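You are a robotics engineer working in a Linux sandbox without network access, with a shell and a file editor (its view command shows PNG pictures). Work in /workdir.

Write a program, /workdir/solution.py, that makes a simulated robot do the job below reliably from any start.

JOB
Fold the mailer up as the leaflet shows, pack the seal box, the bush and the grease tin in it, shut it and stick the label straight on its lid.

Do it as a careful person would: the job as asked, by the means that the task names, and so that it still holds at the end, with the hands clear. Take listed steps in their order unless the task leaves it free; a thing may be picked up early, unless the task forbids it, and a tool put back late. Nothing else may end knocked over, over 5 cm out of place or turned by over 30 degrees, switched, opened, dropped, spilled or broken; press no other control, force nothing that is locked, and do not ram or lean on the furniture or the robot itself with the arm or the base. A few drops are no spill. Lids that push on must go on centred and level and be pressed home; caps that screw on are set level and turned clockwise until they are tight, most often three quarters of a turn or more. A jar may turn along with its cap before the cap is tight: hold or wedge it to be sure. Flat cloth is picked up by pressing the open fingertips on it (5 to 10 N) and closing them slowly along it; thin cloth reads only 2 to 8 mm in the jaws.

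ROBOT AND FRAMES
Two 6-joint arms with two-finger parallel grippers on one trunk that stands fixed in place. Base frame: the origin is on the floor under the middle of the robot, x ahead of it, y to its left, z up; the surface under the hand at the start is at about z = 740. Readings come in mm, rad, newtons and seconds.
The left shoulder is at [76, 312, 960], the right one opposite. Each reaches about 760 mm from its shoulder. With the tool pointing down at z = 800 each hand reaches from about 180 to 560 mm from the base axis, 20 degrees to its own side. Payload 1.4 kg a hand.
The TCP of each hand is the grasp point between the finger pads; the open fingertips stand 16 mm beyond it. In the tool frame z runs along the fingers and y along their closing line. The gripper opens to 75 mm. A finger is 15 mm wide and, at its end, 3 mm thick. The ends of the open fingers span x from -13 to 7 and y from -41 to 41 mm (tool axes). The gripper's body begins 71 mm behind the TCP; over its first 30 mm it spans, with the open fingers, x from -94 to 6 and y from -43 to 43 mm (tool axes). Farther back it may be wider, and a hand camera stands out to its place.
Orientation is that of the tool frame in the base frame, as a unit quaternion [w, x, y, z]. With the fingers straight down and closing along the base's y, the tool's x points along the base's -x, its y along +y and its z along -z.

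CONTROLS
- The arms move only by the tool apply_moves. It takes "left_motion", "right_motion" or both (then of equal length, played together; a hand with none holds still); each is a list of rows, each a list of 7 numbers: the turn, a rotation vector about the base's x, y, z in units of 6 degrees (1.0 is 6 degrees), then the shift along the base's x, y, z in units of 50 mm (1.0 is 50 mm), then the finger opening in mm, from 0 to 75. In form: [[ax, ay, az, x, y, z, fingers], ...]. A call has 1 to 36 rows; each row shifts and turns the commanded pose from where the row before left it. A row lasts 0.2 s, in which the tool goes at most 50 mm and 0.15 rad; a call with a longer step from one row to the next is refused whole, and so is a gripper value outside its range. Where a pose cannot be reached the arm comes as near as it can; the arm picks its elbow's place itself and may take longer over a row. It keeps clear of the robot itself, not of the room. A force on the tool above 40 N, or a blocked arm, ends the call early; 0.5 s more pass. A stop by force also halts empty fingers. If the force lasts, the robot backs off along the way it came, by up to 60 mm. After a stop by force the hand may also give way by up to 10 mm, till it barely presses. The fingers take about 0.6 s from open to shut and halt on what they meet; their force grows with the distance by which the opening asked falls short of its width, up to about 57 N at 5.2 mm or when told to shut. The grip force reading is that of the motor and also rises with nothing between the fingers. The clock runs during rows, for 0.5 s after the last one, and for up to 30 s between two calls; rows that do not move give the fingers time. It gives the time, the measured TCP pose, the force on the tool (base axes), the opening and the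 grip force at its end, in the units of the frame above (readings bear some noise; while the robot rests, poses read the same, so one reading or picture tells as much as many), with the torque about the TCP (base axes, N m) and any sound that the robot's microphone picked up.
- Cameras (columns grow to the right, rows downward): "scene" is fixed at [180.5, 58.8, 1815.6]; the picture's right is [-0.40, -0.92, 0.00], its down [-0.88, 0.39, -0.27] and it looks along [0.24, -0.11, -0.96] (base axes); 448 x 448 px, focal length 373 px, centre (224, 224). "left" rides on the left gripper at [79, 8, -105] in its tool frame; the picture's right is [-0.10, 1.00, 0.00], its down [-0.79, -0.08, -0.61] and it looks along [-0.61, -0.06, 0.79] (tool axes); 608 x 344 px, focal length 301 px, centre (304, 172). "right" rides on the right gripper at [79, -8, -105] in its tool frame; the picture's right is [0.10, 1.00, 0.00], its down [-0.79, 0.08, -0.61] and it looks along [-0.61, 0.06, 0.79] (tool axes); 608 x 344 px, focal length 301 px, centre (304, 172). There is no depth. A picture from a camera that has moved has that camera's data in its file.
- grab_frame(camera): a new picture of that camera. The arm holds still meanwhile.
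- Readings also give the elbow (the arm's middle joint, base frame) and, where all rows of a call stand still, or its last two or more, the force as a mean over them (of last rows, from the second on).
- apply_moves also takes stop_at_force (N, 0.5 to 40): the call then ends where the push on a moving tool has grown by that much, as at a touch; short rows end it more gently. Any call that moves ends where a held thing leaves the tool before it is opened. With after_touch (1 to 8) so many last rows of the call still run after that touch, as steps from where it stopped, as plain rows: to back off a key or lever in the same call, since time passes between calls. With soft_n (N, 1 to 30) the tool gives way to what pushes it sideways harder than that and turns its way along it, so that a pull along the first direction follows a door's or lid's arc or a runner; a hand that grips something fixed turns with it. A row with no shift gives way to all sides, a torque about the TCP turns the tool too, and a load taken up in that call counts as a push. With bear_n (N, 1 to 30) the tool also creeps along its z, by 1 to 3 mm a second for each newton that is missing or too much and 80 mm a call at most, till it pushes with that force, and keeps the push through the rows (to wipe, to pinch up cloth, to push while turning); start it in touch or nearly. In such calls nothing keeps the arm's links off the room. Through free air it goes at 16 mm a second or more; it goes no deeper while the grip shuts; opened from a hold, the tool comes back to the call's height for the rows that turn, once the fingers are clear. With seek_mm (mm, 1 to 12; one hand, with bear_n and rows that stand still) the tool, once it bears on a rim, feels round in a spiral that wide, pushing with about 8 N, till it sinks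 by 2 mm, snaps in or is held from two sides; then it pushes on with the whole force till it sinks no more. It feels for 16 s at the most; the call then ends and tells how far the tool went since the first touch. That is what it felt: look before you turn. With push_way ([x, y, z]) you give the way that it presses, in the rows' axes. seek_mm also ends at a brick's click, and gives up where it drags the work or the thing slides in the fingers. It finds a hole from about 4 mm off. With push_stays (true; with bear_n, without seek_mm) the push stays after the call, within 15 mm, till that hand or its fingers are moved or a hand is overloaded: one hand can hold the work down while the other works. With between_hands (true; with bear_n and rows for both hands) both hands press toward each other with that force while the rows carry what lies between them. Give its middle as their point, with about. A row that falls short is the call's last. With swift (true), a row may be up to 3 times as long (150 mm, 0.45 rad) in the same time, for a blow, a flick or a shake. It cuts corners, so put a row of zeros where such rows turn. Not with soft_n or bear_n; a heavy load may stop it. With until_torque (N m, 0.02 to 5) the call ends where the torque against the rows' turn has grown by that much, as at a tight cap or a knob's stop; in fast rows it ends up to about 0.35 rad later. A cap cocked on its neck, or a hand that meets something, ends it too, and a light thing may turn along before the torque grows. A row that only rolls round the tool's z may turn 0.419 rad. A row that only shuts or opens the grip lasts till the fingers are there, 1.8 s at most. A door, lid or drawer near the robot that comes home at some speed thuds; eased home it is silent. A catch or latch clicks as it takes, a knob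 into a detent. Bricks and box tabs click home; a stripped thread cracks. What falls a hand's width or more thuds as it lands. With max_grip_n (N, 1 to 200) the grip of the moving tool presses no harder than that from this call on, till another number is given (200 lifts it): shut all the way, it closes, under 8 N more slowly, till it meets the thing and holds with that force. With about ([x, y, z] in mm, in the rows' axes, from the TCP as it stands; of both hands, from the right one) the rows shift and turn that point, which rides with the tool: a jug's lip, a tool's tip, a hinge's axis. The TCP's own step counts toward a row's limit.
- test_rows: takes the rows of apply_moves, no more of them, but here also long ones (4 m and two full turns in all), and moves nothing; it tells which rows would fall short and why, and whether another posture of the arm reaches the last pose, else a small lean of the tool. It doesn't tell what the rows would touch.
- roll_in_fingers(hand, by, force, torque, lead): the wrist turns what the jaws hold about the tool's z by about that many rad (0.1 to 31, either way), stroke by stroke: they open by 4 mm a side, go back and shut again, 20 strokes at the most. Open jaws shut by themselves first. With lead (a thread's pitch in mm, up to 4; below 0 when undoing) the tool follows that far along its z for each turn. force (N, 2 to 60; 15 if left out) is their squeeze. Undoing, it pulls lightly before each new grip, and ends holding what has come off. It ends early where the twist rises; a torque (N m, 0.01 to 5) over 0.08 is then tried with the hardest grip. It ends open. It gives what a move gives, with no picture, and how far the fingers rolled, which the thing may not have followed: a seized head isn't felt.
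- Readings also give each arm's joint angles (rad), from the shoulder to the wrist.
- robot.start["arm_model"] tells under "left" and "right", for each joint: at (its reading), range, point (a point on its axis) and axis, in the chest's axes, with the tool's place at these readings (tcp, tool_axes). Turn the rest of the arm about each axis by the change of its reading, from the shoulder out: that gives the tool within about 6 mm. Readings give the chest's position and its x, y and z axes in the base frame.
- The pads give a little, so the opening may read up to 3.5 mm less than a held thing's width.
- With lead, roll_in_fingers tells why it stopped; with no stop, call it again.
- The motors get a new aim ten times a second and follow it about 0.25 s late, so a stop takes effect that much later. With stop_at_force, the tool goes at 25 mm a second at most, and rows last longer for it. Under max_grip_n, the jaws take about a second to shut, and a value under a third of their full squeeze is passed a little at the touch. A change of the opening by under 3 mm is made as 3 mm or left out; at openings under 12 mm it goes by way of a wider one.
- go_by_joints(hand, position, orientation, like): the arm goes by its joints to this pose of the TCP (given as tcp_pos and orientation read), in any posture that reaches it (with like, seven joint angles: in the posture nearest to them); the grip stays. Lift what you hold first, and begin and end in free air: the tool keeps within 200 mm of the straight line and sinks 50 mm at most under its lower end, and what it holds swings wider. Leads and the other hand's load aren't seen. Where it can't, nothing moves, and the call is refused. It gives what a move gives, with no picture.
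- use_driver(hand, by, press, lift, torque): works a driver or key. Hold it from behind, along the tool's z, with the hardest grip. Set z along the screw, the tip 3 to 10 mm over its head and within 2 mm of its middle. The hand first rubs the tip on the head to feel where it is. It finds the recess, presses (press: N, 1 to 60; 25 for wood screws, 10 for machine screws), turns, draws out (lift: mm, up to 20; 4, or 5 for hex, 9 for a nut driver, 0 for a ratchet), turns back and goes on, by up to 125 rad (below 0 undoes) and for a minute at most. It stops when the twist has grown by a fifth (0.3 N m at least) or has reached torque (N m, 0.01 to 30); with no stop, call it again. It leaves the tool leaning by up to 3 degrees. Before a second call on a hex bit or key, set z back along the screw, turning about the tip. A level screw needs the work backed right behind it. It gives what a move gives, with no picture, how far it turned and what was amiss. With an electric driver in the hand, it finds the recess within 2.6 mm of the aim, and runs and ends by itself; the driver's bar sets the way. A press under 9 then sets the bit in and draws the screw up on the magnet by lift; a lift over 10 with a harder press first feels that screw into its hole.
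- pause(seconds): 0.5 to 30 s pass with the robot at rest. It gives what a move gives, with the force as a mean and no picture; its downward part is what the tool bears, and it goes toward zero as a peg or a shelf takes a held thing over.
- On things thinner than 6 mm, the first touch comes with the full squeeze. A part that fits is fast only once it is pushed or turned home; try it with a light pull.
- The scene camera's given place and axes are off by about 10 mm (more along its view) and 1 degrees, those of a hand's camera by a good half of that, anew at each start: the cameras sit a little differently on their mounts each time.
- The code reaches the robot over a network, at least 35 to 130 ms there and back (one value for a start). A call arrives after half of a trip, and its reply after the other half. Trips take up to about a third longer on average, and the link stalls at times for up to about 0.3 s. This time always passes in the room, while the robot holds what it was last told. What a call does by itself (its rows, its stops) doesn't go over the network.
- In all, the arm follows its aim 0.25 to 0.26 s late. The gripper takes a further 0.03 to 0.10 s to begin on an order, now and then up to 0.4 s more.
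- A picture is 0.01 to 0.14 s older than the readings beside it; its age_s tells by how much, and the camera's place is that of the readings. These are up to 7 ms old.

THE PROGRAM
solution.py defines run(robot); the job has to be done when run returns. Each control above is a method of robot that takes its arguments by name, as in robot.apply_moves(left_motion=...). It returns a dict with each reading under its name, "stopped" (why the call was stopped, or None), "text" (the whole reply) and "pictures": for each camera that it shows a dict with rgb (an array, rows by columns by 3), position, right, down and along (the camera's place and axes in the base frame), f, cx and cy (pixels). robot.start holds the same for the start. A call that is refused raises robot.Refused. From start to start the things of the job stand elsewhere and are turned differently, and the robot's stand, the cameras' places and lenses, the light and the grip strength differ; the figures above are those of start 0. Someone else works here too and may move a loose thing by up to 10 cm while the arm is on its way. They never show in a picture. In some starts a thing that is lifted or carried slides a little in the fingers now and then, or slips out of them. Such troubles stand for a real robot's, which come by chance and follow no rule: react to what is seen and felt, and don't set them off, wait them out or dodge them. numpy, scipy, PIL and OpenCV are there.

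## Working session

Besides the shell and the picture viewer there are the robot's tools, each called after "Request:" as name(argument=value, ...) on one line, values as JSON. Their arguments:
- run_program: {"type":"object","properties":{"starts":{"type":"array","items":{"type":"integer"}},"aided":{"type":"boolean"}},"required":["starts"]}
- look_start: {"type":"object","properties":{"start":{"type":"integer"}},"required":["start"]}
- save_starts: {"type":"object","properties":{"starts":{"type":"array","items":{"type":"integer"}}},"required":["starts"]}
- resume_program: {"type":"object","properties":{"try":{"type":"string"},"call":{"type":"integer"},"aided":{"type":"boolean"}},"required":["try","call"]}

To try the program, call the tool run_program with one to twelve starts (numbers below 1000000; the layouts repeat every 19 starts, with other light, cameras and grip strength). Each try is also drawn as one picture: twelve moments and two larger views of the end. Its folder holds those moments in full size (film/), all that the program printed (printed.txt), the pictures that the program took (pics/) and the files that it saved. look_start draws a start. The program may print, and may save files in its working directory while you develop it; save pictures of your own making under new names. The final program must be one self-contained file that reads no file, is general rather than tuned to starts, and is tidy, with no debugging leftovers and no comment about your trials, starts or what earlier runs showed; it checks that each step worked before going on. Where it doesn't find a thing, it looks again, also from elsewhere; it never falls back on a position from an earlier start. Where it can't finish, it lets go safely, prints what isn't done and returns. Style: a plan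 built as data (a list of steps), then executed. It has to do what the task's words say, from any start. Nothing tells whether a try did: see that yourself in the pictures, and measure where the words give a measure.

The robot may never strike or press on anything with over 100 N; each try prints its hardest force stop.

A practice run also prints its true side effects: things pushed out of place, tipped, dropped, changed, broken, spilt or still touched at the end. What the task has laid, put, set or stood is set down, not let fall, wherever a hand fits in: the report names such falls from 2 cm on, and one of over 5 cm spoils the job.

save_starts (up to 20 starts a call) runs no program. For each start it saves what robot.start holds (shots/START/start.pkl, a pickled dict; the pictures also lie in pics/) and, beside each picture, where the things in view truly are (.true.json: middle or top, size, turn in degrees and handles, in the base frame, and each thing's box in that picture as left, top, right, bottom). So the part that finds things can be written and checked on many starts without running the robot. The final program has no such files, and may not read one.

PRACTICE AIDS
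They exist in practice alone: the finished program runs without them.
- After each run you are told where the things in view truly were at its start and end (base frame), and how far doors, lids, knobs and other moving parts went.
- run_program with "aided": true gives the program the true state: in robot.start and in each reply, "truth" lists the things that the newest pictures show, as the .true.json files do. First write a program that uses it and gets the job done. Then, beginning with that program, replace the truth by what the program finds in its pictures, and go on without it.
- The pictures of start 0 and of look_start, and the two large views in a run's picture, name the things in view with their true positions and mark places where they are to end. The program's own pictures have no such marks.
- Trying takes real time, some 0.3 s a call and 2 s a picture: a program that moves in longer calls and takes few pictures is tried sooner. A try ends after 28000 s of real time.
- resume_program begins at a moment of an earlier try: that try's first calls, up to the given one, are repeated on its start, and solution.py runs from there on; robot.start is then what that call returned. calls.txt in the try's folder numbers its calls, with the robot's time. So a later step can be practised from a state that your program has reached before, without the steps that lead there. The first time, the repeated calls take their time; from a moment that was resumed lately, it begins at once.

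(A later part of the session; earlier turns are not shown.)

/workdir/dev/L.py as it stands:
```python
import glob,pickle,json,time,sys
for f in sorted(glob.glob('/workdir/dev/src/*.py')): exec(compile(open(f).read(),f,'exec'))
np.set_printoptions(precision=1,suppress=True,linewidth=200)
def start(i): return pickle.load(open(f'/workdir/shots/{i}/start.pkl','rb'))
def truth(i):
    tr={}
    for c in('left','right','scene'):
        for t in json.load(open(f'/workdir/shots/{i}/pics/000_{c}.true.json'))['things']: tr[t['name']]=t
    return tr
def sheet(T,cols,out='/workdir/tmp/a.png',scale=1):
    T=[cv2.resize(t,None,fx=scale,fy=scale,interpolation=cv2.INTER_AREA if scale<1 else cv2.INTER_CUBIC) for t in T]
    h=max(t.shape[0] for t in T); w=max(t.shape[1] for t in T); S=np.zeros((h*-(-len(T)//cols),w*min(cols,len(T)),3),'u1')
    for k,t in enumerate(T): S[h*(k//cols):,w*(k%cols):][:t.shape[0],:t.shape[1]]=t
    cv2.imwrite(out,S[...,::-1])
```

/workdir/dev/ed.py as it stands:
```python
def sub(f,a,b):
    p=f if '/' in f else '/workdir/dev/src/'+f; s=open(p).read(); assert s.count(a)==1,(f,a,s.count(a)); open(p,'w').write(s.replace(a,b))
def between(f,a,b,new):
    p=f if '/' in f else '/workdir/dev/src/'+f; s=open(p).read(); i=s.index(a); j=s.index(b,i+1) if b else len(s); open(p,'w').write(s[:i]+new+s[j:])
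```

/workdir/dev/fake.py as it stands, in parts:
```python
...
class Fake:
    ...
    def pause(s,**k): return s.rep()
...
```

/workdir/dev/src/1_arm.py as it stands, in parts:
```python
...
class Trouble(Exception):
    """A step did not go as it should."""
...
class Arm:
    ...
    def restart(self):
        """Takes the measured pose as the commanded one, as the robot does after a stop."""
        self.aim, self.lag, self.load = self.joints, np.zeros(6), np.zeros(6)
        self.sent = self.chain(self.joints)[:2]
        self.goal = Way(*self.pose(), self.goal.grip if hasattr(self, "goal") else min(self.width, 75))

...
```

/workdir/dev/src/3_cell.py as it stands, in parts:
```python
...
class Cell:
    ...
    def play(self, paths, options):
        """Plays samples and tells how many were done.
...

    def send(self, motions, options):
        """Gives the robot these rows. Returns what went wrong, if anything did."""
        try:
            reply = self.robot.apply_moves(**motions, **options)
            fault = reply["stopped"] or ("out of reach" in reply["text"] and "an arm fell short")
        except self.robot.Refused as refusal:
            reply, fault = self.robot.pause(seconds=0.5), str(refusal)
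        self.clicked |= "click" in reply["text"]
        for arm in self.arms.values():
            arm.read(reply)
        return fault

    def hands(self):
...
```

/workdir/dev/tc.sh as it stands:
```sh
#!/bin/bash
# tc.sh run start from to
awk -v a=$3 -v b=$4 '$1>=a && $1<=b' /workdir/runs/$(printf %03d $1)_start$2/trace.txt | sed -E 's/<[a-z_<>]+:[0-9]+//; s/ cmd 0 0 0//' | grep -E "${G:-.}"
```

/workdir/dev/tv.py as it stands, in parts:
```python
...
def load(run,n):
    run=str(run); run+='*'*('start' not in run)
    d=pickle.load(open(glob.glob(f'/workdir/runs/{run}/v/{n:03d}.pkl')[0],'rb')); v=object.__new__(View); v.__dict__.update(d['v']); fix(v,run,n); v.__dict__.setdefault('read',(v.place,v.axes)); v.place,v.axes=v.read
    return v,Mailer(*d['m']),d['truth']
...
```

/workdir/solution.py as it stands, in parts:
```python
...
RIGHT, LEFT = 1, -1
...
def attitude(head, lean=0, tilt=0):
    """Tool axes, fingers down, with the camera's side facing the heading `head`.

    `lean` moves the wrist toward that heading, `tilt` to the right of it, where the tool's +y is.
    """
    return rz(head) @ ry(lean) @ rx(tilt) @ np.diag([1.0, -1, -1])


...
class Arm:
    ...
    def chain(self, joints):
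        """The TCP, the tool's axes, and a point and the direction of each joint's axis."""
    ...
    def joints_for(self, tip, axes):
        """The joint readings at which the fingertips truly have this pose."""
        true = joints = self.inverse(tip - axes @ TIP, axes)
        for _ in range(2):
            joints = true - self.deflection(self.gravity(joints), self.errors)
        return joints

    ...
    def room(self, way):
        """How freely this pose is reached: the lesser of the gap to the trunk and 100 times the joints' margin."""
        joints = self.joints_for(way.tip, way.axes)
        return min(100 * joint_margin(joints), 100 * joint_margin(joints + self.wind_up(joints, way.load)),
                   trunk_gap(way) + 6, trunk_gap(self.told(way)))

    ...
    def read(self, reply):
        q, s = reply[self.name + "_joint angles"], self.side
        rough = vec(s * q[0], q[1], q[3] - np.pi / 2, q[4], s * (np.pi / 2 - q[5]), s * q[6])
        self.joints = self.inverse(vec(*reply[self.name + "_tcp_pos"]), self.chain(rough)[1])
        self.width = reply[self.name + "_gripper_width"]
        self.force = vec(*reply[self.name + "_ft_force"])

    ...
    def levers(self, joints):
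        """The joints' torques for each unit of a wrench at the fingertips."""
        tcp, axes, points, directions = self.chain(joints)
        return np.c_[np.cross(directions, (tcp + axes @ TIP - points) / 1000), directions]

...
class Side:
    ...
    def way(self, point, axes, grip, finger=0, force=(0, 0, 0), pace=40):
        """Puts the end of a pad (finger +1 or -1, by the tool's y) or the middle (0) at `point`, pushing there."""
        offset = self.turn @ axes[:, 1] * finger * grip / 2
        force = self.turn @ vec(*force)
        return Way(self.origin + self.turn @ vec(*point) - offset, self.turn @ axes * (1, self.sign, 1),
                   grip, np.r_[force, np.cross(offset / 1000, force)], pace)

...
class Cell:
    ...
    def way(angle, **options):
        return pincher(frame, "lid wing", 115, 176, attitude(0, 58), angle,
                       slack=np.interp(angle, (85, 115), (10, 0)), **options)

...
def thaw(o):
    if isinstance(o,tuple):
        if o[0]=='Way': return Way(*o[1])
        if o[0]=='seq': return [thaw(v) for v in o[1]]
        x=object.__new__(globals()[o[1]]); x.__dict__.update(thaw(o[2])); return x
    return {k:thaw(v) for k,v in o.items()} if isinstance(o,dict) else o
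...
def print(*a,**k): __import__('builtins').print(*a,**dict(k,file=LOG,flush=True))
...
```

```bash
cd /workdir; cat dev/tv.py | head -30; cat > tmp/q.py <<'E'
import sys; sys.argv=['x']
exec(open('/workdir/solution.py').read())
c=object.__new__(Cell); c.__dict__.update(thaw(pickle.load(open('/workdir/runs/084_start14/st/96.pkl','rb'))))
print(c.mailer.place)
for side,v in ((RIGHT,-15),(LEFT,20)):
  a=c.arms[side]
  for head in (0,-30,30,-60):
    for lean in (5,24,42):
        w=c.side(side).way((140,v,35),attitude(head,lean),40)
        j=a.joints_for(w.tip,w.axes)
        if a.room(w)>5: print(side,head,lean,np.round(j*57.3),round(a.room(w)),a.chain(j)[2][2:5].round().tolist(), np.linalg.svd(a.levers(j))[1][-1].round(3))
E
python3 tmp/q.py
```

```text
"""tv.py run n1,n2 [ranges] : offline tracker test on recorded views; draws model edges"""
exec(open('/workdir/dev/L.py').read())
def fix(v,run,n):
    if v.rgb is None: v.rgb=cv2.imread(glob.glob(f'/workdir/runs/{run}/v/{n:03d}_*.png')[0])[...,::-1].copy(); v.hidden=np.unpackbits(v.hidden).reshape(v.rgb.shape[:2])>0
def load(run,n):
    run=str(run); run+='*'*('start' not in run)
    d=pickle.load(open(glob.glob(f'/workdir/runs/{run}/v/{n:03d}.pkl')[0],'rb')); v=object.__new__(View); v.__dict__.update(d['v']); fix(v,run,n); v.__dict__.setdefault('read',(v.place,v.axes)); v.place,v.axes=v.read
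    return v,Mailer(*d['m']),d['truth']
def draw(m,v,k=2):
    im=cv2.resize(v.rgb,None,fx=k,fy=k,interpolation=cv2.INTER_CUBIC); n,f,p,a=m.edges(v); found,drop=find_edges(*v.blueness,p,a,2)
    for q,d in zip(p,drop):
        if np.isfinite(d): cv2.circle(im,tuple(int(x) for x in (q+.5)*k),1,(0,255,0) if d>.55 else (255,0,0),-1)
    return im[::-1,::-1].copy()
def short(n): return ''.join(w[0] for w in n.split())
def report(m,T):
    t=T.get('mailer'); return (m.place-(*t['centre'][:2],t['yaw']) if t else m.place),{short(k):(round(a),round(T.get('mailer '+k,{}).get('now',-99))) for k,a in m.folds.items() if abs(a)>3 or abs(T.get('mailer '+k,{}).get('now',0))>3}
if __name__=='__main__' and len(sys.argv)>2:
    L=[load(sys.argv[1],int(n)) for n in sys.argv[2].split(',')]; V=[l[0] for l in L]; T={}
    for l in L: T.update(l[2])
    t=time.time(); m,sh=track(L[0][1],V,eval(sys.argv[3]) if len(sys.argv)>3 else {},(30,30,10)); print(*report(m,T),round(sh,2),round(time.time()-t,1),[(v.place-v.read[0],turn_of(v.axes@v.read[1].T)) for v in V]); sheet([draw(m,v) for v in V],1)
[294.2 -97.6 -91.9]
1 0 5 [ 23.  10.  52.  29.   5. -66.] 45 [[121.0, -274.0, 1220.0], [275.0, -209.0, 1032.0], [274.0, -209.0, 958.0]] 0.155
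1 0 24 [  8.   6.  57.  26.  24. -81.] 43 [[108.0, -293.0, 1222.0], [271.0, -271.0, 1031.0], [272.0, -271.0, 957.0]] 0.125
1 0 42 [ -7.  12.  56.  29.  42. -98.] 34 [[137.0, -309.0, 1218.0], [280.0, -327.0, 1011.0], [269.0, -326.0, 937.0]] 0.1
1 -30 5 [ 21.  12.  50.  27.   3. -39.] 30 [[129.0, -274.0, 1219.0], [287.0, -214.0, 1032.0], [288.0, -214.0, 958.0]] 0.162
1 -30 24 [ 10.   0.  64.  12.  18. -47.] 9 [[82.0, -296.0, 1224.0], [239.0, -269.0, 1028.0], [256.0, -266.0, 956.0]] 0.117
1 30 5 [ 24.   8.  55.  31.   5. -96.] 10 [[112.0, -277.0, 1221.0], [264.0, -211.0, 1032.0], [260.0, -213.0, 958.0]] 0.147
1 30 24 [   8.   13.   49.   40.   23. -113.] 9 [[137.0, -289.0, 1218.0], [304.0, -265.0, 1030.0], [289.0, -267.0, 957.0]] 0.139
1 -60 5 [ 18.  13.  49.  27.   1. -12.] 30 [[134.0, -277.0, 1218.0], [295.0, -225.0, 1031.0], [298.0, -224.0, 957.0]] 0.166
-1 0 5 [-48.  35.  13.  40.  -4.  44.] 84 [[174.0, 172.0, 1176.0], [312.0, 16.0, 1035.0], [314.0, 13.0, 961.0]] 0.141
-1 0 24 [-41.  26.  30.  20. -19.  48.] 88 [[161.0, 211.0, 1198.0], [303.0, 87.0, 1030.0], [317.0, 75.0, 959.0]] 0.155
-1 0 42 [-33.  23.  42.   1. -36.  51.] 74 [[162.0, 233.0, 1203.0], [294.0, 146.0, 1006.0], [319.0, 130.0, 938.0]] 0.14
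-1 -30 5 [-47.  36.  11.  39.  -2.  15.] 77 [[180.0, 173.0, 1173.0], [325.0, 20.0, 1035.0], [328.0, 16.0, 961.0]] 0.139
-1 -30 24 [-44.  23.  35.  10.  -8.  17.] 58 [[149.0, 215.0, 1203.0], [280.0, 90.0, 1027.0], [300.0, 71.0, 958.0]] 0.163
-1 -30 42 [-40.  18.  54. -21. -15.  17.] 47 [[138.0, 234.0, 1211.0], [238.0, 150.0, 996.0], [274.0, 120.0, 938.0]] 0.144
-1 30 5 [-50.  33.  16.  41.  -5.  72.] 52 [[167.0, 174.0, 1181.0], [300.0, 18.0, 1034.0], [300.0, 18.0, 960.0]] 0.144
-1 30 24 [-40.  31.  21.  37. -24.  81.] 64 [[178.0, 200.0, 1187.0], [331.0, 72.0, 1033.0], [333.0, 70.0, 959.0]] 0.145
-1 30 42 [-31.  34.  21.  38. -43.  91.] 47 [[203.0, 213.0, 1179.0], [365.0, 115.0, 1014.0], [362.0, 116.0, 940.0]] 0.13
-1 -60 5 [-44.  36.  11.  39.   1. -12.] 42 [[185.0, 177.0, 1173.0], [336.0, 29.0, 1035.0], [339.0, 26.0, 961.0]] 0.139
-1 -60 24 [-47.  23.  35.  10.   5. -13.] 9 [[144.0, 211.0, 1203.0], [268.0, 79.0, 1027.0], [287.0, 59.0, 958.0]] 0.163
```

View /workdir/runs/084_start14/film/07_172s.png

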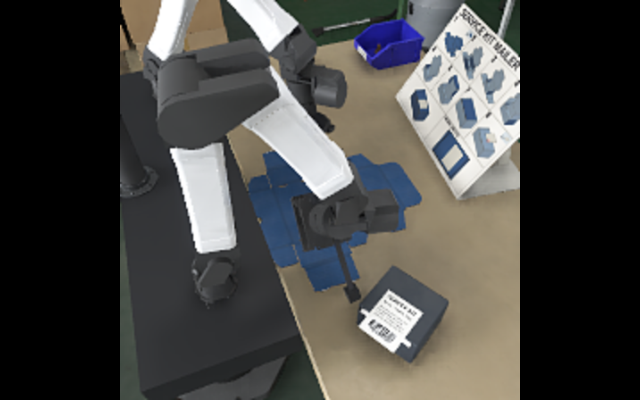

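```bash
cd /workdir; sed -n '/^class Table/,$p' dev/src/2_things.py; grep -n "def obstacles" -A12 dev/src/*.py | cut -d- -f3- ; V='^=.*ok|ready|^off| go \(|aim|aside|click|raised in|detour|watch| at \[(?!.*BAD)' N=40 W=200 dev/lg.py 84 6 4 9 11 18
```

```text
class Table:
    """What is fixed about the work: the table's front edge, all that stands on it, and the robot's trunk."""

    GRID = 5

    def __init__(self, views, loose, label):
        """Maps where the views show no bare wood, but for the `loose` points, which belong to the job's things."""
        plans = np.array([from_above(view, wood(view), 0) for view in views])
        bare = opened(np.nansum(plans, 0) > 0.5, 15) > 0
        covered = np.zeros(bare.shape, np.uint8)
        for point in (loose - MAP_CORNER).astype(int).tolist():
            cv2.circle(covered, point, 22, 1, cv2.FILLED)
        lines = np.arange(250, MAP_SIZE[1] - 250)
        first = bare[lines].argmax(1)
        edge = (np.c_[first, lines] + MAP_CORNER)[bare[lines, first] & (covered[lines, first] == 0)]
        self.edge = least_squares(lambda line: np.polyval(line, edge[:, 1]) - edge[:, 0], (0, np.median(edge[:, 0])),
                                  loss="cauchy", f_scale=5).x
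        inward = self.behind_edge(np.indices(MAP_SIZE).T + MAP_CORNER)
        taken = opened(np.isfinite(plans).any(0) & ~bare & (covered == 0) & (inward > 10), 25)
        depth = cv2.distanceTransform(taken, cv2.DIST_L2, 5)[::self.GRID, ::self.GRID].T
        heights = np.arange(0, 300, self.GRID)
        solid = heights < np.maximum(1.5 * depth, (depth > 0) * (FEEDER_HEIGHT + 2))[..., None]
        self.shape = np.array(solid.shape)
        for zone in TRUNK_ZONES:
            solid[tuple(slice(low, high + 1) for low, high in self.cells(zone))] = True
        solid[self.cells(feeder_points(label, -LABEL_SIZE[0] / 2))] = True
        self.gaps = (distance_transform_edt(~solid) * self.GRID).clip(0, 99).astype(np.uint8)

    def cells(self, points):
        cells = ((points - (*MAP_CORNER, TABLE)) / self.GRID + 0.5).clip(0, self.shape - 1).astype(int)
        return tuple(np.moveaxis(cells, -1, 0))

    def gap(self, points):
        """How far the nearest of these points stays from all that is fixed."""
        return self.gaps[self.cells(points)].min(-1).astype(float)

    def behind_edge(self, points):
        return points[..., 0] - np.polyval(self.edge, points[..., 1])


dev/src/6_pack.py:16:def obstacles(cell, without=None):
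    """Points on the mailer and the loose parts."""
    loose = [column(part_rim(name, place), 18) for name, place in cell.parts.items() if name != without]
    card = cell.mailer.surface(10)
    return np.concatenate(loose + [card[card[:, 2] > TABLE + 6]])


def grasp_at(name, place, heading, lean, tilt=0):
    opening = PARTS[name].width + 22
    height = 3.5 + 7 * abs(sind(lean)) + 0.4 * opening * abs(sind(tilt))
    return Way(vec(*place[:2], TABLE + height), attitude(heading, lean, tilt), opening, pace=12)


#### 6 
!! 68 [stopped in row 1 (left hand): held thing left tool
88 slide [249 -87 -59] [330 65 -90]
=119 t=226 bend back wall up FAILED
119 slide [306 33 -83] [330 65 -90]
!! 142 [stopped in row 20 (left hand): force on tool passed its limit at 40 N
186 slide [317 59 -86] [402 110 -90]
=217 t=417 bend front wall up FAILED
217 slide [381 102 -89] [414 125 -90]
=248 t=471 bend front wall up FAILED
=276 t=532 bend front wall further FAILED
359 slide [412 122 -91] [438 80 -78]
397 slide [430 88 -82] [438 80 -78]
435 slide [438 84 -79] [426 155 -84]
452 slide [434 139 -82] [426 155 -84]
!! 529 [stopped in row 2 (right hand): force on tool passed its limit at 40 N
548 slide [437 151 -90] [462 80 -90]
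693 slide [438 49 -87] [462 50 -90]
777 slide [460 53 -89] [450 50 -78]
!! 858 [right hand (row 3: arm would meet robots body; short by 9 mm and 0 rad)]
stick label on: an arm fell short
=872 t=1629 stick label on FAILED
!! 879 [right hand (row 3: arm would meet robots body; short by 8 mm and 0 rad)]
stick label on: an arm fell short
=893 t=1674 stick label on FAILED
!! 900 [right hand (row 3: arm would meet robots body; short by 10 mm and 0 rad)]
stick label on: an arm fell short
=914 t=1718 stick label on FAILED
914 slide [452 62 -70] [450 95 -66]
931 slide [454 90 -66] [450 95 -66]
948 slide [454 92 -66] [450 95 -66]
!! 972 [right hand (row 3: arm would meet robots body; short by 7 mm and 0 rad)]
stick label on: an arm fell short
=984 t=1824 stick label on FAILED
!! 991 [right hand (row 3: arm would meet robots body; short by 7 mm and 0 rad)]
stick label on: an arm fell short
=1003 t=1860 stick label on FAILED
!! 1010 [right hand (row 3: arm would meet robots body; short by 10 mm and 0 rad)]
stick label on: an arm fell short
=1024 t=1899 stick label on FAILED
Stopped: 6 tries to stick label on have failed
#### 4 
164 slide [434 64 -77] [390 65 -84]
378 slide [385 64 -82] [462 50 -96]
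531 slide [445 36 -101] [462 35 -78]
640 at [457 32 -74] err [-2 -2 -1] sh 0.91 fw=89/89 bw=91/92 l=91/90 tf=88/86 rlw=91/72 llw=89/70 BAD
!! 657 [right hand (row 8: arm would meet robots body; short by 3 mm and 0 rad), right forearm leant on something, up to 5 N]
stick label on: an arm fell short
!! 658 [right forearm leant on something, up to 5 N]
!! 659 [right hand (row 1: arm would meet robots body; short by 15 mm and 0 rad), right forearm leant on something, up to 5 N]
!! 660 [right forearm leant on something, up to 5 N]
!! 661 [right forearm leant on something, up to 5 N]
!! 662 [right forearm leant on something, up to 5 N]
#### 9 
71 slide [337 -50 -100] [378 5 -90]
136 slide [363 -11 -92] [438 155 -96]
=167 t=332 bend front wall up FAILED
=181 t=363 bend front wall up FAILED
181 slide [428 126 -95] [438 170 -96]
=226 t=443 bend front wall further FAILED
!! 273 [left forearm leant on something, up to 4 N]
!! 274 [left forearm leant on something, up to 5 N]
!! 275 [left forearm leant on something, up to 5 N]
!! 276 [left forearm leant on something, up to 4 N]
311 slide [441 161 -97] [390 -40 -96]
328 slide [407 7 -96] [390 -40 -96]
411 slide [390 -23 -94] [462 95 -90]
496 slide [435 45 -88] [450 50 -102]
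!! 527 [stopped in row 5 (left hand): held thing left tool
641 slide [466 61 -107] [462 50 -78]
#### 11 
82 slide [312 -141 -128] [330 -25 -90]
113 slide [330 -40 -100] [342 -10 -96]
163 slide [343 -15 -96] [402 -10 -90]
=194 t=372 bend front wall up FAILED
323 slide [390 -15 -91] [474 80 -90]
!! 479 [stopped in row 5 (left hand): held thing left tool
!! 555 [stopped in row 8 (left hand): held thing left tool
=565 t=1044 pack bush FAILED
620 slide [464 61 -88] [462 50 -78]
#### 18 
82 slide [370 -15 -95] [330 65 -90]
146 slide [333 60 -94] [402 95 -90]
262 slide [387 85 -91] [414 50 -84]
321 slide [412 56 -84] [426 155 -84]
439 slide [411 121 -81] [462 110 -90]
585 slide [449 89 -89] [450 80 -78]
=694 t=1314 shut lid FAILED
694 slide [403 93 -65] [450 95 -66]
=743 t=1404 shut lid FAILED
778 at [431 103 -50] err [-1 -2 0] sh 0.91 fw=89/89 bw=91/91 l=91/84 tf=88/101 riw=87/98 BAD
```

```bash
cd /workdir; V='^=.*ok|ready|^off| go \(|aim|aside|click|raised in|detour|watch| at \[(?!.*BAD)' N=45 W=200 dev/lg.py 84 2 15 3 7 5 13
```

```text
#### 2 
82 slide [446 128 -87] [414 185 -72]
=175 t=373 bend front wall further FAILED
218 slide [421 176 -74] [402 170 -90]
278 slide [408 167 -87] [438 80 -78]
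316 slide [430 100 -81] [378 -40 -102]
354 slide [397 -13 -97] [378 -10 -102]
371 slide [387 -13 -100] [378 -10 -102]
415 slide [383 -10 -101] [462 80 -90]
605 slide [418 17 -94] [402 20 -114]
654 slide [403 18 -114] [450 35 -78]
=763 t=1476 shut lid FAILED
=798 t=1543 shut lid FAILED
=833 t=1610 shut lid FAILED
!! 837 [stopped in row 4 (right hand): held thing left tool
=869 t=1678 shut lid FAILED
=904 t=1740 shut lid FAILED
904 slide [521 170 -69] [486 155 -66]
!! 910 [stopped in row 4 (right hand): held thing left tool
918 at [518 194 -65] err [-1 -2 0] sh 0.86 tf=80/71 BAD
918 slide [533 184 -67] [486 155 -66]
shut lid: right hand cannot reach there
shut lid: right hand cannot reach there
shut lid: right hand cannot reach there
shut lid: right hand cannot reach there
Stopped: it is not to be seen how try to shut lid went
#### 15 
96 slide [338 5 -101] [330 140 -90]
127 slide [342 108 -94] [330 140 -90]
164 slide [326 135 -94] [414 170 -96]
=195 t=380 bend front wall up FAILED
195 slide [387 159 -94] [426 170 -96]
!! 233 [stopped in row 1 (left hand): force on tool passed its limit at 40 N
312 slide [419 166 -97] [438 95 -78]
350 slide [429 115 -85] [438 95 -78]
388 slide [436 99 -80] [366 200 -96]
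405 slide [391 173 -91] [366 200 -96]
422 slide [373 191 -95] [366 200 -96]
462 slide [367 199 -95] [462 80 -90]
700 slide [446 98 -90] [450 80 -78]
=809 t=1495 shut lid FAILED
=844 t=1562 shut lid FAILED
=879 t=1627 shut lid FAILED
=914 t=1692 shut lid FAILED
914 slide [493 213 -69] [450 200 -66]
928 at [510 238 -69] err [2 -2 -1] sh 0.87 tf=81/72 BAD
928 slide [504 246 -68] [450 200 -66]
shut lid: right hand cannot reach there
shut lid: right hand cannot reach there
shut lid: right hand cannot reach there
shut lid: right hand cannot reach there
Stopped: it is not to be seen how try to shut lid went
#### 3 
71 slide [242 96 -115] [330 110 -90]
102 slide [305 107 -95] [330 110 -90]
152 slide [326 109 -91] [402 155 -90]
=197 t=384 bend front wall further FAILED
282 slide [387 148 -90] [438 95 -78]
320 slide [419 107 -84] [438 95 -78]
358 slide [434 100 -80] [390 140 -102]
375 slide [403 129 -97] [390 140 -102]
417 slide [398 140 -101] [462 95 -90]
!! 466 [stopped in row 9 (right hand): force on tool passed its limit at 40 N
!! 487 [left hand (row 12: joint 4 at its end (1 is at shoulder); short by 4 mm and 0.052 rad)]
roll right inner wall in: an arm fell short
roll right inner wall in: mailer is not to be made out
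roll right inner wall in: mailer is not to be made out
Stopped: it is not to be seen how try to roll right inner wall in went
#### 7 
63 slide [328 72 -81] [330 80 -90]
113 slide [331 76 -87] [390 95 -96]
158 slide [372 96 -95] [414 95 -102]
215 slide [407 96 -99] [330 200 -78]
275 slide [344 188 -81] [414 140 -78]
313 slide [393 154 -82] [426 125 -72]
330 slide [419 133 -74] [426 125 -72]
368 slide [425 128 -72] [378 125 -102]
385 slide [391 122 -96] [390 50 -102]
425 slide [396 67 -101] [438 125 -102]
!! 477 [stopped in row 9 (right hand): force on tool passed its limit at 40 N
!! 498 [left hand (row 4: joint 4 at its end (1 is at shoulder); short by 8 mm and 0.105 rad)]
roll right inner wall in: an arm fell short
roll right inner wall in: mailer is not to be made out
roll right inner wall in: mailer is not to be made out
Stopped: it is not to be seen how try to roll right inner wall in went
#### 5 
96 slide [430 -52 -92] [426 35 -78]
!! 153 [left hand (row 1: arm cant take that pose from this posture; short by 0 mm and 0.052 rad)]
bend front wall up: an arm fell short
!! 169 [left hand (row 1: arm cant take that pose from this posture; short by 0 mm and 0.07 rad)]
bend front wall further: an arm fell short
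=177 t=368 bend front wall further FAILED
177 slide [461 73 -83] [414 35 -90]
=416 t=813 roll right inner wall in FAILED
416 slide [423 49 -87] [462 50 -90]
431 at [459 52 -89] err [0 -1 -1] sh 0.7 row=52/90 rwt=49/82 riw=64/98 BAD
!! 457 [stopped in row 2 (right hand): force on tool passed its limit at 47 N
!! 471 [stopped in row 2 (right hand): force on tool passed its limit at 40 N
roll right inner wall in: stopped in row 2 (right hand): force on tool passed its limit at 40 N
!! 476 [left hand (row 8: joint 4 at its end (1 is at shoulder); short by 7 mm and 0.105 rad)]
roll right inner wall in: an arm fell short
=483 t=950 roll right inner wall in FAILED
534 at [453 47 -95] err [2 0 -1] sh 0.85 fw=/73 bw=/80 rfe=35/73 rbe=83/86 rlw=-6/-6 row=/37 rwt=46/42 riw=60/60 BAD
=534 t=1042 roll right inner wall in FAILED
582 at [457 79 -94] err [0 0 -1] sh 0.77 fw=/70 bw=/70 rfe=53/58 rbe=/80 rlw=-6/-6 row=/37 rwt=21/42 riw=74/51 BAD
=582 t=1142 roll right inner wall in FAILED
!! 589 [stopped in row 3 (left hand): held thing left tool
604 slide [453 77 -95] [474 80 -90]
621 at [474 81 -91] err [0 0 -1] sh 0.9 row=14/22 rwt=21/42 riw=74/53 BAD
669 at [472 83 -91] err [2 0 0] sh 0.81 fw=/73 bw=/80 rfe=34/37 rbe=92/90 rlw=-6/-6 row=/37 rwt=22/42 riw=73/52 BAD
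=669 t=1321 roll right inner wall in FAILED
!! 696 [stopped in row 2 (right hand): force on tool passed its limit at 71 N
!! 713 [left hand (row 8: joint 4 at its end (1 is at shoulder); short by 7 mm and 0.105 rad)]
roll right inner wall in: an arm fell short
720 at [473 83 -90] err [2 -1 0] sh 0.8 fw=/74 bw=/78 rfe=32/32 rbe=92/91 rlw=-8/-7 row=12/37 rwt=23/42 riw=73/54 BAD
=720 t=1422 roll right inner wall in FAILED
Stopped: 6 tries to roll right inner wall in have failed
#### 13 
82 slide [258 105 -81] [342 200 -78]
99 slide [329 190 -77] [342 200 -78]
163 slide [338 203 -76] [426 155 -108]
!! 167 [left forearm leant on something, up to 8 N]
=194 t=376 bend front wall up FAILED
194 slide [396 173 -98] [426 155 -108]
=239 t=457 bend front wall further FAILED
302 slide [417 166 -106] [438 95 -78]
340 slide [424 110 -90] [438 80 -78]
400 slide [433 89 -81] [462 95 -90]
=499 t=909 roll right inner wall in FAILED
499 slide [456 101 -87] [450 35 -96]
=561 t=1020 roll right inner wall in FAILED
561 slide [469 53 -88] [450 35 -96]
578 slide [470 45 -88] [450 35 -96]
595 slide [471 39 -88] [450 35 -96]
!! 644 [stopped in row 4 (right hand): force on tool passed its limit at 40 N
roll right inner wall in: stopped in row 4 (right hand): force on tool passed its limit at 40 N
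!! 649 [left hand (row 11: joint 4 at its end (1 is at shoulder); short by 5 mm and 0.105 rad)]
roll right inner wall in: an arm fell short
=656 t=1194 roll right inner wall in FAILED
656 slide [476 34 -93] [450 20 -96]
673 slide [468 24 -91] [450 20 -96]
690 slide [465 23 -91] [450 20 -96]
=755 t=1372 roll right inner wall in FAILED
755 slide [465 28 -91] [450 -10 -96]
=823 t=1496 roll right inner wall in FAILED
823 slide [465 5 -89] [450 -25 -96]
840 slide [466 -12 -92] [450 -25 -96]
=905 t=1645 roll right inner wall in FAILED
Stopped: 6 tries to roll right inner wall in have failed
```

```bash
cd /workdir; N=30 W=200 dev/lg.py 84 3:432:495; dev/tc.sh 84 3 452 490 | cut -c1-130
```

```text
#### 3 
434 at [457 104 -93] err [-2 1 1] sh 0.93
435 go (1,) [40]
aim l [1 4 0] 0.4
442 watch fw=85.5/85.1 bw=90.8/89.7 w 75 32
445 watch fw=87.9/87.8 bw=89.0/88.1 w 75 32
448 watch fw=91.6/91.5 bw=92.6/91.3 w 75 26
!! 466 [stopped in row 9 (right hand): force on tool passed its limit at 40 N
!! 487 [left hand (row 12: joint 4 at its end (1 is at shoulder); short by 4 mm and 0.052 rad)]
raised in [play:1018, move:986, travel:994, home:1053]
roll right inner wall in: an arm fell short
raised in [look:1083, judged_look:2526]
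roll right inner wall in: mailer is not to be made out
raised in [look:1083, judged_look:2526]
roll right inner wall in: mailer is not to be made out
raised in [attempt:2348]
Stopped: it is not to be seen how try to roll right inner wall in went
452 sweep:5 R at 101 -5 100 err -1 0 -2 F 0 -1 0 w 0 g 36
452 sweep:5 l at -66 3 45 err 3 -4 -8 cmd 0 0 -18 F -1 -1 -16 w 26 g 0
453 sweep:5 R at 82 -4 96 err 3 0 0 F -2 1 -2 w 12 g 0
453 sweep:5 l at -66 3 45 err 3 -4 -8 cmd 0 0 -18 F 0 -2 -18 w 26 g 0
454 sweep:5 R at 78 -2 88 err 3 0 2 cmd -1 0 -1 F -2 1 -2 w 30 g 0
454 sweep:5 l at -66 3 45 err 3 -4 -8 cmd 0 0 -18 F 1 -1 -17 w 27 g 0
455 sweep:5 R at 76 -2 82 err 1 0 1 cmd -1 0 -1 F -3 2 -2 w 43 g 0
455 sweep:5 l at -66 3 45 err 3 -4 -8 cmd 0 0 -18 F 0 -1 -18 w 27 g 0
456 sweep:5 R at 76 -3 74 err -2 0 2 cmd 0 0 -2 F -1 1 -2 w 60 g 0
456 sweep:5 l at -66 3 45 err 3 -4 -8 cmd 0 0 -18 F 0 -1 -18 w 27 g 0
457 sweep:5 R at 77 -4 65 err -4 0 0 cmd 0 0 -2 F -3 3 -3 w 70 g 0
457 sweep:5 l at -66 3 45 err 3 -4 -8 cmd 0 0 -18 F 0 -1 -19 w 27 g 1
458 sweep:5 R at 81 -3 52 err 0 1 -1 cmd 1 0 -2 F -2 2 -3 w 70 g 0
458 sweep:5 l at -66 3 45 err 3 -4 -8 cmd 0 0 -18 F 1 -1 -18 w 27 g 0
459 sweep:5 R at 80 -5 43 err 3 1 -1 cmd 1 0 -2 F -2 2 -1 w 54 g 0
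459 sweep:5 l at -66 3 45 err 3 -4 -8 cmd 0 0 -18 F 0 0 -19 w 27 g 0
460 roll_side:17 R at 77 -4 39 err 1 2 6 cmd 1 0 -1 F -1 0 -2 w 31 g 1
460 roll_side:17 l at -66 3 45 err 3 -4 -8 cmd 0 0 -18 F 0 -1 -17 w 27 g 0
461 latch_side:4 R at 79 -7 6 err 1 -1 -4 F -2 3 0 w 27 g 1
461 latch_side:4 l at -66 3 45 err 3 -4 -8 cmd 0 0 -18 F 0 0 -17 w 27 g 0
462 latch_side:5 R at 87 -7 6 err 0 -1 -4 F -1 3 0 w 10 g 23
462 latch_side:5 l at -66 3 45 err 3 -4 -8 cmd 0 0 -18 F 1 -1 -16 w 27 g 0
463 latch_side:11 R at 85 -7 7 err -2 -1 -3 F 0 -1 0 w 22 g 0
463 latch_side:11 l at -66 3 45 err 3 -4 -8 cmd 0 0 -18 F -1 1 -15 w 27 g 0
464 latch_side:4 R at 78 -8 23 err 0 -2 -7 F -1 0 1 w 27 g 2
464 latch_side:4 l at -66 3 45 err 3 -4 -8 cmd 0 0 -18 F 0 -1 -17 w 26 g 0
465 latch_side:5 R at 85 -7 25 err -2 -1 -5 F 0 -1 1 w 15 g 5
465 latch_side:5 l at -66 3 45 err 3 -4 -8 cmd 0 0 -18 F 0 0 -16 w 26 g 0
466 latch_side:10 R at 82 -11 6 err -5 -5 -14 cmd 0 0 -16 F 0 -1 0 w 12 g 6
466 latch_side:10 l at -63 5 56 err 7 -1 3 cmd 0 0 -18 F 0 -1 0 w 27 g 0
467 latch_side:10 R at 93 -18 3 err 6 -12 -17 cmd 0 0 -16 F 3 0 -10 w 11 g 6
467 latch_side:10 l at -65 5 52 err 5 -2 -1 cmd 0 0 -18 F -1 0 -2 w 27 g 0
468 latch_side:11 R at 95 -14 8 err 8 -8 -12 F 0 0 1 w 22 g 1
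468 latch_side:11 l at -65 5 52 err 5 -2 -1 cmd 0 0 -18 F 0 0 -2 w 27 g 0
469 latch_side:4 R at 91 -15 8 err 13 -9 -10 F -2 2 0 w 28 g 1
469 latch_side:4 l at -65 5 52 err 5 -2 -1 cmd 0 0 -18 F 2 0 -3 w 27 g 0
470 latch_side:5 R at 94 -13 10 err 7 -7 -8 F 0 -1 0 w 8 g 43
470 latch_side:5 l at -64 5 53 err 5 -2 -1 cmd 0 0 -18 F 1 0 -1 w 27 g 0
471 latch_side:10 R at 95 -17 2 err 8 -11 -8 cmd 0 0 -16 F -1 2 -16 w 9 g 11
471 latch_side:10 l at -65 5 52 err 5 -1 -1 cmd 0 0 -18 F 1 -1 -2 w 27 g 0
472 latch_side:11 R at 98 -14 6 err 11 -8 -4 F 1 0 -2 w 22 g 0
472 latch_side:11 l at -64 5 52 err 5 -1 -1 cmd 0 0 -18 F 1 1 -3 w 27 g 0
473 latch_side:4 R at 89 -14 20 err 11 -8 -10 F -1 0 1 w 27 g 1
473 latch_side:4 l at -64 5 52 err 5 -1 -1 cmd 0 0 -18 F 1 1 -2 w 27 g 0
474 latch_side:5 R at 95 -14 22 err 8 -8 -8 F -1 2 2 w 10 g 13
474 latch_side:5 l at -64 5 53 err 5 -1 0 cmd 0 0 -18 F 0 0 -2 w 27 g 0
475 latch_side:10 R at 97 -20 3 err 10 -14 -17 cmd 0 0 -16 F -1 2 -13 w 9 g 8
475 latch_side:10 l at -64 5 52 err 5 -1 -1 cmd 0 0 -18 F -1 0 -2 w 27 g 0
476 latch_side:11 R at 96 -14 9 err 9 -8 -11 F -1 0 0 w 22 g 1
476 latch_side:11 l at -64 5 52 err 5 -2 -1 cmd 0 0 -18 F 0 0 -1 w 27 g 0
477 latch_side:4 R at 90 -17 10 err 12 -11 -8 F 1 -1 1 w 28 g 1
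477 latch_side:4 l at -64 5 52 err 5 -2 -1 cmd 0 0 -18 F 0 -1 -2 w 27 g 0
478 latch_side:5 R at 94 -15 10 err 7 -9 -8 F 1 -1 0 w 8 g 44
478 latch_side:5 l at -64 5 53 err 5 -2 -1 cmd 0 0 -18 F -1 -1 0 w 27 g 0
479 latch_side:10 R at 94 -19 2 err 7 -13 -8 cmd 0 0 -16 F 1 2 -16 w 9 g 10
479 latch_side:10 l at -64 5 52 err 5 -1 -1 cmd 0 0 -18 F 0 0 -2 w 27 g 0
480 latch_side:11 R at 99 -16 6 err 12 -10 -4 F -3 3 -4 w 22 g 0
480 latch_side:11 l at -64 5 53 err 5 -1 -1 cmd 0 0 -18 F -1 0 -2 w 27 g 0
481 latch_side:4 R at 89 -12 22 err 11 -6 -8 F 0 -1 0 w 26 g 1
481 latch_side:4 l at -64 5 53 err 5 -1 0 cmd 0 0 -18 F 0 1 -3 w 27 g 0
482 latch_side:5 R at 96 -15 20 err 9 -9 -10 F 0 0 0 w 9 g 13
482 latch_side:5 l at -64 5 53 err 5 -1 0 cmd 0 0 -18 F 0 0 -1 w 27 g 0
483 latch_side:10 R at 97 -20 8 err 10 -14 -12 cmd 0 0 -16 F -2 3 -16 w 9 g 12
483 latch_side:10 l at -65 5 52 err 5 -2 -1 cmd 0 0 -18 F 1 0 -1 w 27 g 0
484 latch_side:11 R at 97 -17 8 err 10 -11 -12 F 0 -1 0 w 22 g 0
484 latch_side:11 l at -64 5 53 err 5 -2 -1 cmd 0 0 -18 F 1 0 -1 w 27 g 0
485 let_go:1 R at 100 -19 77 err 13 -13 -13 F 3 -3 2 w 22 g 3
485 let_go:1 l at -64 5 53 err 5 -1 0 cmd 0 0 -18 F 0 -1 -2 w 27 g 0
486 let_go:1 L at -48 48 184 err 21 41 71 F 0 -2 1 w 27 g 0
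487 travel:2 R at 156 -92 210 err 6 -7 -5 F 1 -1 0 w 75 g 0
487 travel:2 L at -65 -22 225 err 85 63 10 F 0 0 0 w 52 g 0
488 travel:2 R at 150 -84 217 err 0 1 2 F 0 0 1 w 75 g 0
488 travel:2 L at -150 -85 220 err 0 0 5 F 1 3 2 w 75 g 0
```

```bash
cd /workdir; dev/tc.sh 84 6 141 145 | cut -c1-120; echo; dev/tc.sh 84 6 528 534 | cut -c1-120; echo;  dev/tc.sh 84 15 232 235 | cut -c1-120; echo; dev/tc.sh 84 5 456 459 | cut -c1-120; grep -h '^==' runs/084_start13/log.txt | sed -n 13,16p;  grep -h '^==' runs/084_start5/log.txt | sed -n 12,15p; grep -h "466 \[" runs/084_start3/log.txt
```

```text
141 bend_up:11 L at -95 74 -6 err -2 -4 -9 cmd 0 0 -25 F -3 -2 -29 w 73 g 15
142 bend_up:15 L at -89 77 20 err 3 4 -7 cmd 0 0 -25 F 0 -1 -1 w 65 g 0
143 bend_up:15 L at -95 62 9 err -2 -13 -15 cmd 0 0 -25 F -2 2 -22 w 49 g 0
144 bend_up:15 L at -94 61 11 err -1 -12 -15 cmd 0 0 -25 F -3 3 -23 w 48 g 0
145 bend_up:17 L at -98 64 86 err -5 -12 -12 F 0 0 2 w 75 g 0

528 latch_side:10 R at 85 -13 2 err -2 -7 -18 cmd 0 0 -16 F -1 0 -18 w 14 g 6
528 latch_side:10 l at -74 2 43 err -2 1 -8 cmd 0 0 -18 F -1 -1 -18 w 25 g 0
529 latch_side:11 R at 84 -6 8 err -3 0 -12 F 0 -1 0 w 9 g 14
529 latch_side:11 l at -69 6 57 err 3 5 5 cmd 0 0 -18 F 1 -1 0 w 26 g 0
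530 latch_side:11 R at 90 -15 5 err 3 -9 -15 cmd 0 0 -11 F 0 0 -6 w 9 g 15
530 latch_side:11 l at -72 5 51 err 0 4 0 cmd 0 0 -18 F 0 -1 -1 w 26 g 0
531 latch_side:11 R at 92 -13 13 err 5 -7 -7 F 1 -3 0 w 22 g 0
531 latch_side:11 l at -72 5 51 err 0 4 0 cmd 0 0 -18 F 1 1 -2 w 26 g 0
532 latch_side:4 R at 86 -14 11 err 8 -8 -7 F -1 0 0 w 28 g 0
532 latch_side:4 l at -72 5 51 err 1 4 0 cmd 0 0 -18 F -1 0 -3 w 26 g 0
533 latch_side:5 R at 90 -11 10 err 3 -5 -8 F 1 -1 0 w 9 g 42
533 latch_side:5 l at -72 5 52 err 1 4 0 cmd 0 0 -18 F 0 0 -3 w 26 g 0
534 latch_side:10 R at 90 -14 6 err 3 -8 -4 cmd 0 0 -16 F -1 2 -11 w 9 g 42
534 latch_side:10 l at -72 5 51 err 1 4 0 cmd 0 0 -18 F 0 -1 -2 w 26 g 0

232 bend_up:15 L at -54 -78 12 err -2 -6 -8 cmd 0 0 -25 F -2 -2 -24 w 54 g 10
233 bend_up:17 L at -58 -92 24 err -5 -15 -69 F 0 -2 0 w 72 g 0
234 bend_up:17 L at -54 -82 17 err -1 -10 -3 cmd 0 0 -25 F 0 0 -22 w 74 g 0
235 bend_up:17 L at -51 -71 85 err 1 6 -8 F -1 0 1 w 74 g 0

456 latch_side:10 R at 82 -6 5 err -5 0 -5 cmd 0 0 -16 F 1 0 -19 w 3 g 11
456 latch_side:10 l at -68 -7 42 err 2 -6 -8 cmd 0 0 -18 F -1 -1 -18 w 25 g 0
457 latch_side:11 R at 75 3 9 err -12 9 -1 F 0 0 -1 w 11 g 0
457 latch_side:11 l at -63 -3 55 err 7 -2 5 cmd 0 0 -18 F 0 0 -3 w 26 g 0
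458 latch_side:11 R at 86 -10 3 err -1 -4 -7 cmd 0 0 -11 F 1 1 -11 w 7 g 0
458 latch_side:11 l at -64 -3 54 err 6 -2 3 cmd 0 0 -18 F 1 1 -2 w 26 g 0
459 latch_side:11 R at 82 -8 7 err -5 -2 -3 F 4 -3 0 w 22 g 0
459 latch_side:11 l at -64 -3 54 err 6 -2 3 cmd 0 0 -18 F 0 0 -2 w 26 g 0
== call 400 t=740 fold the left front ear in ok
== call 441 t=811 raise the right outer wall ok
== call 499 t=909 roll the right inner wall in FAILED
== call 561 t=1020 roll the right inner wall in FAILED
== call 332 t=658 fold the left front ear in ok
== call 358 t=711 raise the right outer wall ok
== call 416 t=813 roll the right inner wall in FAILED
== call 483 t=950 roll the right inner wall in FAILED
  !! 466 ['stopped in row 9 (right hand): the force on the tool passed its limit at 40 N (the readings are from after the stop); the commanded pose is now the measured one']
```

```bash
cd /workdir; cp -r dev/src dev/src_084; cat dev/x10.py; cat > tmp/e.py <<'E'
exec(open('/workdir/dev/ed.py').read())
between('3_cell.py','        stop = re.search(r"row','        if not stop:\n','''        stop = re.search(r"row (\\d+) \\((\\w+) hand\\).*(left the tool|passed its limit)", fault)
        done = int(stop[1]) if stop else 0
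        if stop and "limit" in stop[3]:
            self.press_anew({side: paths[side][done - 1] if side in paths else (arm.aim, arm.goal.grip, arm.load)
                             for side, arm in self.arms.items()}, RIGHT if stop[2] == "right" else LEFT, options)
            return done
        for side, arm in self.arms.items():
            if side in paths or arm.name in fault:
                arm.restart()
''')
E
cat dev/ed.py; cat dev/src/5_lid.py
```

```text
@guard
def run(robot):
    c=resume(robot,74,424,6); c.home(); L=[(88,99),(88,99),(90,90)]
    Cell.watch=lambda c,m,cr:m.changed(folds=zip(cr,L.pop(0)))
    st=[s for s in PLAN if s.title.startswith('roll the right')][0]
    roll_side(c,RIGHT); c.look(st.creases); say(st.check(c)); Cell.watch=loud_watch; c.home()
    watch(c,['front wall','back wall']+list(rolled_in(RIGHT)),(RIGHT,LEFT))
    roll_side(c,RIGHT); Cell.move=traced2; c.look(st.creases); say(st.check(c))
def sub(f,a,b):
    p=f if '/' in f else '/workdir/dev/src/'+f; s=open(p).read(); assert s.count(a)==1,(f,a,s.count(a)); open(p,'w').write(s.replace(a,b))
def between(f,a,b,new):
    p=f if '/' in f else '/workdir/dev/src/'+f; s=open(p).read(); i=s.index(a); j=s.index(b,i+1) if b else len(s); open(p,'w').write(s[:i]+new+s[j:])


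# ---------------------------------------------------------------- the lid

def follow(cell, side, ways, most, grip_force=None):
    """Takes a hand through these poses against the card's spring, adding up to `most` of what force it lacks."""
    extra = np.zeros(3)
    for way in ways:
        cell.move({side: [way._replace(load=way.load + np.r_[extra, 0, 0, 0])]}, grip_force=grip_force)
        extra = extra + 0.8 * cell.arms[side].lacking_force()
        extra *= min(1, most / (norm(extra) + 1e-9))


def withdrawn(way, distance, grip=None):
    return Way(way.tip - distance * way.axes[:, 2], way.axes, way.grip if grip is None else grip, pace=30)


def anchor_grasp(frame, lean):
    return frame.way((87, -16, 44), attitude(-90, lean), 38, pace=15)


def anchor(cell, side, force=16, lean=50):
    """Grips a side wall and presses it on the table. Returns the waypoints that leave it."""
    frame = cell.side(side)
    grasp = anchor_grasp(frame, lean)
    above = frame.shifted(grasp, 0, -20, 55)
    cell.travel({side: above})
    cell.move({side: [grasp]})
    cell.move({side: [grasp._replace(grip=0)]}, still=5, grip_force=25)
    cell.move({side: [grasp._replace(grip=0, load=np.r_[-force * UP, 0, 0, 0])]})
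    return [grasp._replace(grip=0)] + [grasp] * 3 + [above]


def turn_over(cell, side, grasp, start, peak):
    """Grips a flap and turns it about its crease; `grasp` gives the hand's pose for an angle. Returns its rest."""
    rest = 0.5 * peak + 9
    cell.travel({side: withdrawn(grasp(start), 60, 50)})
    cell.move({side: [grasp(start)._replace(grip=50)]})
    cell.move({side: [grasp(start)]}, still=5, grip_force=30)
    follow(cell, side, [grasp(angle) for angle in np.linspace(start, peak, 6)[[1, 2, 3, 4, 5, 5]]], 3)
    dwell(cell, side, 5)
    cell.move({side: [grasp(angle) for angle in np.linspace(peak - 10, rest, 3)]})
    cell.move({side: [grasp(rest)._replace(grip=40)] * 3 + [withdrawn(grasp(rest), 65, 40)]}, grip_force=200)
    return rest


def pincher(frame, flap, u, v, axes, angle, lid=None, gap=0, push=0, slack=0):
    """The pose in which one fingertip holds a flap of the lid at this angle while the other finger backs the lid."""
    folds, across = {flap: angle, "lid": frame.folds["lid"] if lid is None else lid}, -axes[:, 1]
    point, inward = frame.spot(flap, u, v, folds)
    point = point - inward * (gap + CARD / 2 + 7 * abs(inward @ axes[:, 0]) + 3 * max(0, -inward @ across))
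    corner, lid_inward = frame.spot("lid", min(u, 80), min(v, 218.3), folds)
    grip = max((corner - point) @ across,
               ((corner - point) @ lid_inward - 7 * abs(lid_inward @ axes[:, 0])) / (across @ lid_inward))
    grip += CARD / 2 + gap / 2 + slack
    return frame.way(point, axes, np.clip(grip, 14, 75), 1, push * (inward - (inward @ across) * across), 10)


def crease_wing(cell, side, peak=156):
    frame = cell.side(side)
    start = frame.folds["lid wing"]

    def grasp(angle):
        point = frame.spot("lid wing", 106, 180, {"lid wing": angle})[0]
        return frame.way(point, rx(frame.folds["back wall"] + frame.folds["lid"] - 90) @ rz(-angle) @ attitude(0, 48), 0, pace=18)

    def way(angle, **options):
        return pincher(frame, "lid wing", 115, 176, attitude(0, 58), angle,
                       slack=np.interp(angle, (85, 115), (10, 0)), **options)

    leave = anchor(cell, -side)
    if start < 55:
        start = turn_over(cell, side, grasp, start, 112)
    entry, clear = way(start, gap=14), way(85, gap=10)
    cell.travel({side: withdrawn(entry, 30)})
    cell.move({side: [entry]})
    follow(cell, side, [way(angle, push=1.2) for angle in np.linspace(start + 10, peak, 6)], 5, 16)
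    dwell(cell, side, 5)
    cell.move({side: [way(angle) for angle in np.linspace(peak - 8, 85, 5)] + [clear, withdrawn(clear, 40)]},
              grip_force=200)
    cell.move({-side: leave}, grip_force=200)


def crease_tuck(cell, side, peak=120):
    """Bends the tuck flap forward as far as the wrist goes, leaning the lid back to add to it."""
    frame = cell.side(side)
    start, upright = frame.folds["tuck flap"], 90 - frame.folds["back wall"]

    def grasp(angle):
        lid = np.interp(angle, (start, 60, peak), (frame.folds["lid"], upright - 5, upright - 47))
        point = frame.spot("tuck flap", 30, 244, {"tuck flap": angle, "lid": lid})[0]
        return frame.way(point, rx(angle + lid - upright) @ attitude(0, 44), 0, pace=18)

    leave = anchor(cell, -side)
    turn_over(cell, side, grasp, start, peak)
    cell.move({-side: leave}, grip_force=200)


def shut_lid(cell, side, bend=128):
    """Pinches the tuck flap against the lid, leads it in behind the front wall, and presses the lid home."""
    frame = cell.side(side)
    start, upright = frame.folds["tuck flap"], 90 - frame.folds["back wall"]

    def axes(roll):
        return rx(roll) @ attitude(0, 53)

    def way(lid, tuck, **options):
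        roll = max(lid - upright - 31, np.interp(tuck, (70, 115), (-4, -23)))
        return pincher(frame, "tuck flap", 33, 255, axes(roll), tuck, lid,
                       slack=np.interp(tuck, (103, 123), (22, 0)), **options)

    def presser(lid, grip, push, roll=6):
        point, inward = frame.spot("lid", 33, 180, {"lid": lid})
        return frame.way(point - 5.5 * inward, axes(roll), grip, -1, push * inward, 6)

    if frame.folds["lid"] > 72:
        cell.travel({side: raised(presser(76, 62, 0), 30)})
    else:
        leave = anchor(cell, -side)
        cell.travel({side: withdrawn(way(frame.folds["lid"], start, gap=18), 45)}, still=1)
        frame = cell.aim(side, ["lid", "tuck flap"])
        lid, start = frame.folds["lid"], frame.folds["tuck flap"]
        cell.move({side: [way(lid, start, gap=12)]})
        follow(cell, side, [way(np.interp(tuck, (start, 100, bend), (lid, lid + 12, upright + 5)), tuck,
                                push=1 + 0.06 * (min(tuck, 110) - start)) for tuck in np.linspace(start + 8, bend, 7)], 3, 25)
        cell.move({side: [way(upright + 5, bend)]})
        cell.move({-side: leave}, grip_force=200)
        follow(cell, side, [way(lid, bend) for lid in (18, 30, 42, 52, 60, 65, 68, 68)], 3, 25)
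        cell.move({side: [presser(69, 44, 2.5, 22), presser(72, 62, 3)]}, grip_force=200)
    cell.move({side: [presser(80, 62, 4), presser(91, 62, 6), presser(92, 62, 12)]}, still=15)
    let_go(cell, side)
```

```bash
cd /workdir; cat > tmp/e.py <<'E'
exec(open('/workdir/dev/ed.py').read())
between('3_cell.py','        stop = re.search(r"row','    def send(','''        stop = re.search(r"row (\\d+) \\((\\w+) hand\\).*(left the tool|passed its limit)", fault)
        done, overloaded = int(stop[1]) if stop else 0, stop and "limit" in stop[3]
        told = {side: paths[side][:done + 1][-1] if side in paths else (arm.aim, arm.goal.grip, arm.load)
                for side, arm in self.arms.items()}
        if overloaded:
            self.take(self.robot.pause(seconds=0.8))
        for side, arm in self.arms.items():
            if side in paths or arm.name in fault or overloaded:
                arm.restart(keep_goal=bool(stop))
            if overloaded and stop[2] == arm.name:
                arm.most_force *= 0.75
        if not stop or min(arm.most_force for arm in self.arms.values()) < 15:
            raise Trouble(fault)
        if overloaded:
            self.play({side: [(joints, grip, load * share) for share in np.linspace(0, 1, 8)]
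                       for side, (joints, grip, load) in told.items()}, {})
        return done

''')
sub('3_cell.py','''        self.clicked |= "click" in reply["text"]
        for arm in self.arms.values():
            arm.read(reply)
        return fault
''','''        self.take(reply)
        return fault

    def take(self, reply):
        self.clicked |= "click" in reply["text"]
        for arm in self.arms.values():
            arm.read(reply)
''')
E
grep -n "restart\|most_force" dev/src/*.py dev/fake.py | cut -c1-160
```

```text
dev/src/1_arm.py:177:        self.errors, self.most_force = ERROR_MEAN.copy(), 30
dev/src/1_arm.py:179:        self.restart()
dev/src/1_arm.py:267:    def restart(self):
dev/src/1_arm.py:320:        self.aim, self.load = joints, load * min(1, self.most_force / (norm(load[:3]) + 1e-9))
dev/src/3_cell.py:90:                arm.restart()
dev/src/3_cell.py:92:            self.arms[side].most_force = 0.75 * min(self.arms[side].most_force, norm(load[:3]))
dev/src/3_cell.py:93:            if self.arms[side].most_force < 7:
dev/src/3_cell.py:135:            arm.most_force = 30
```

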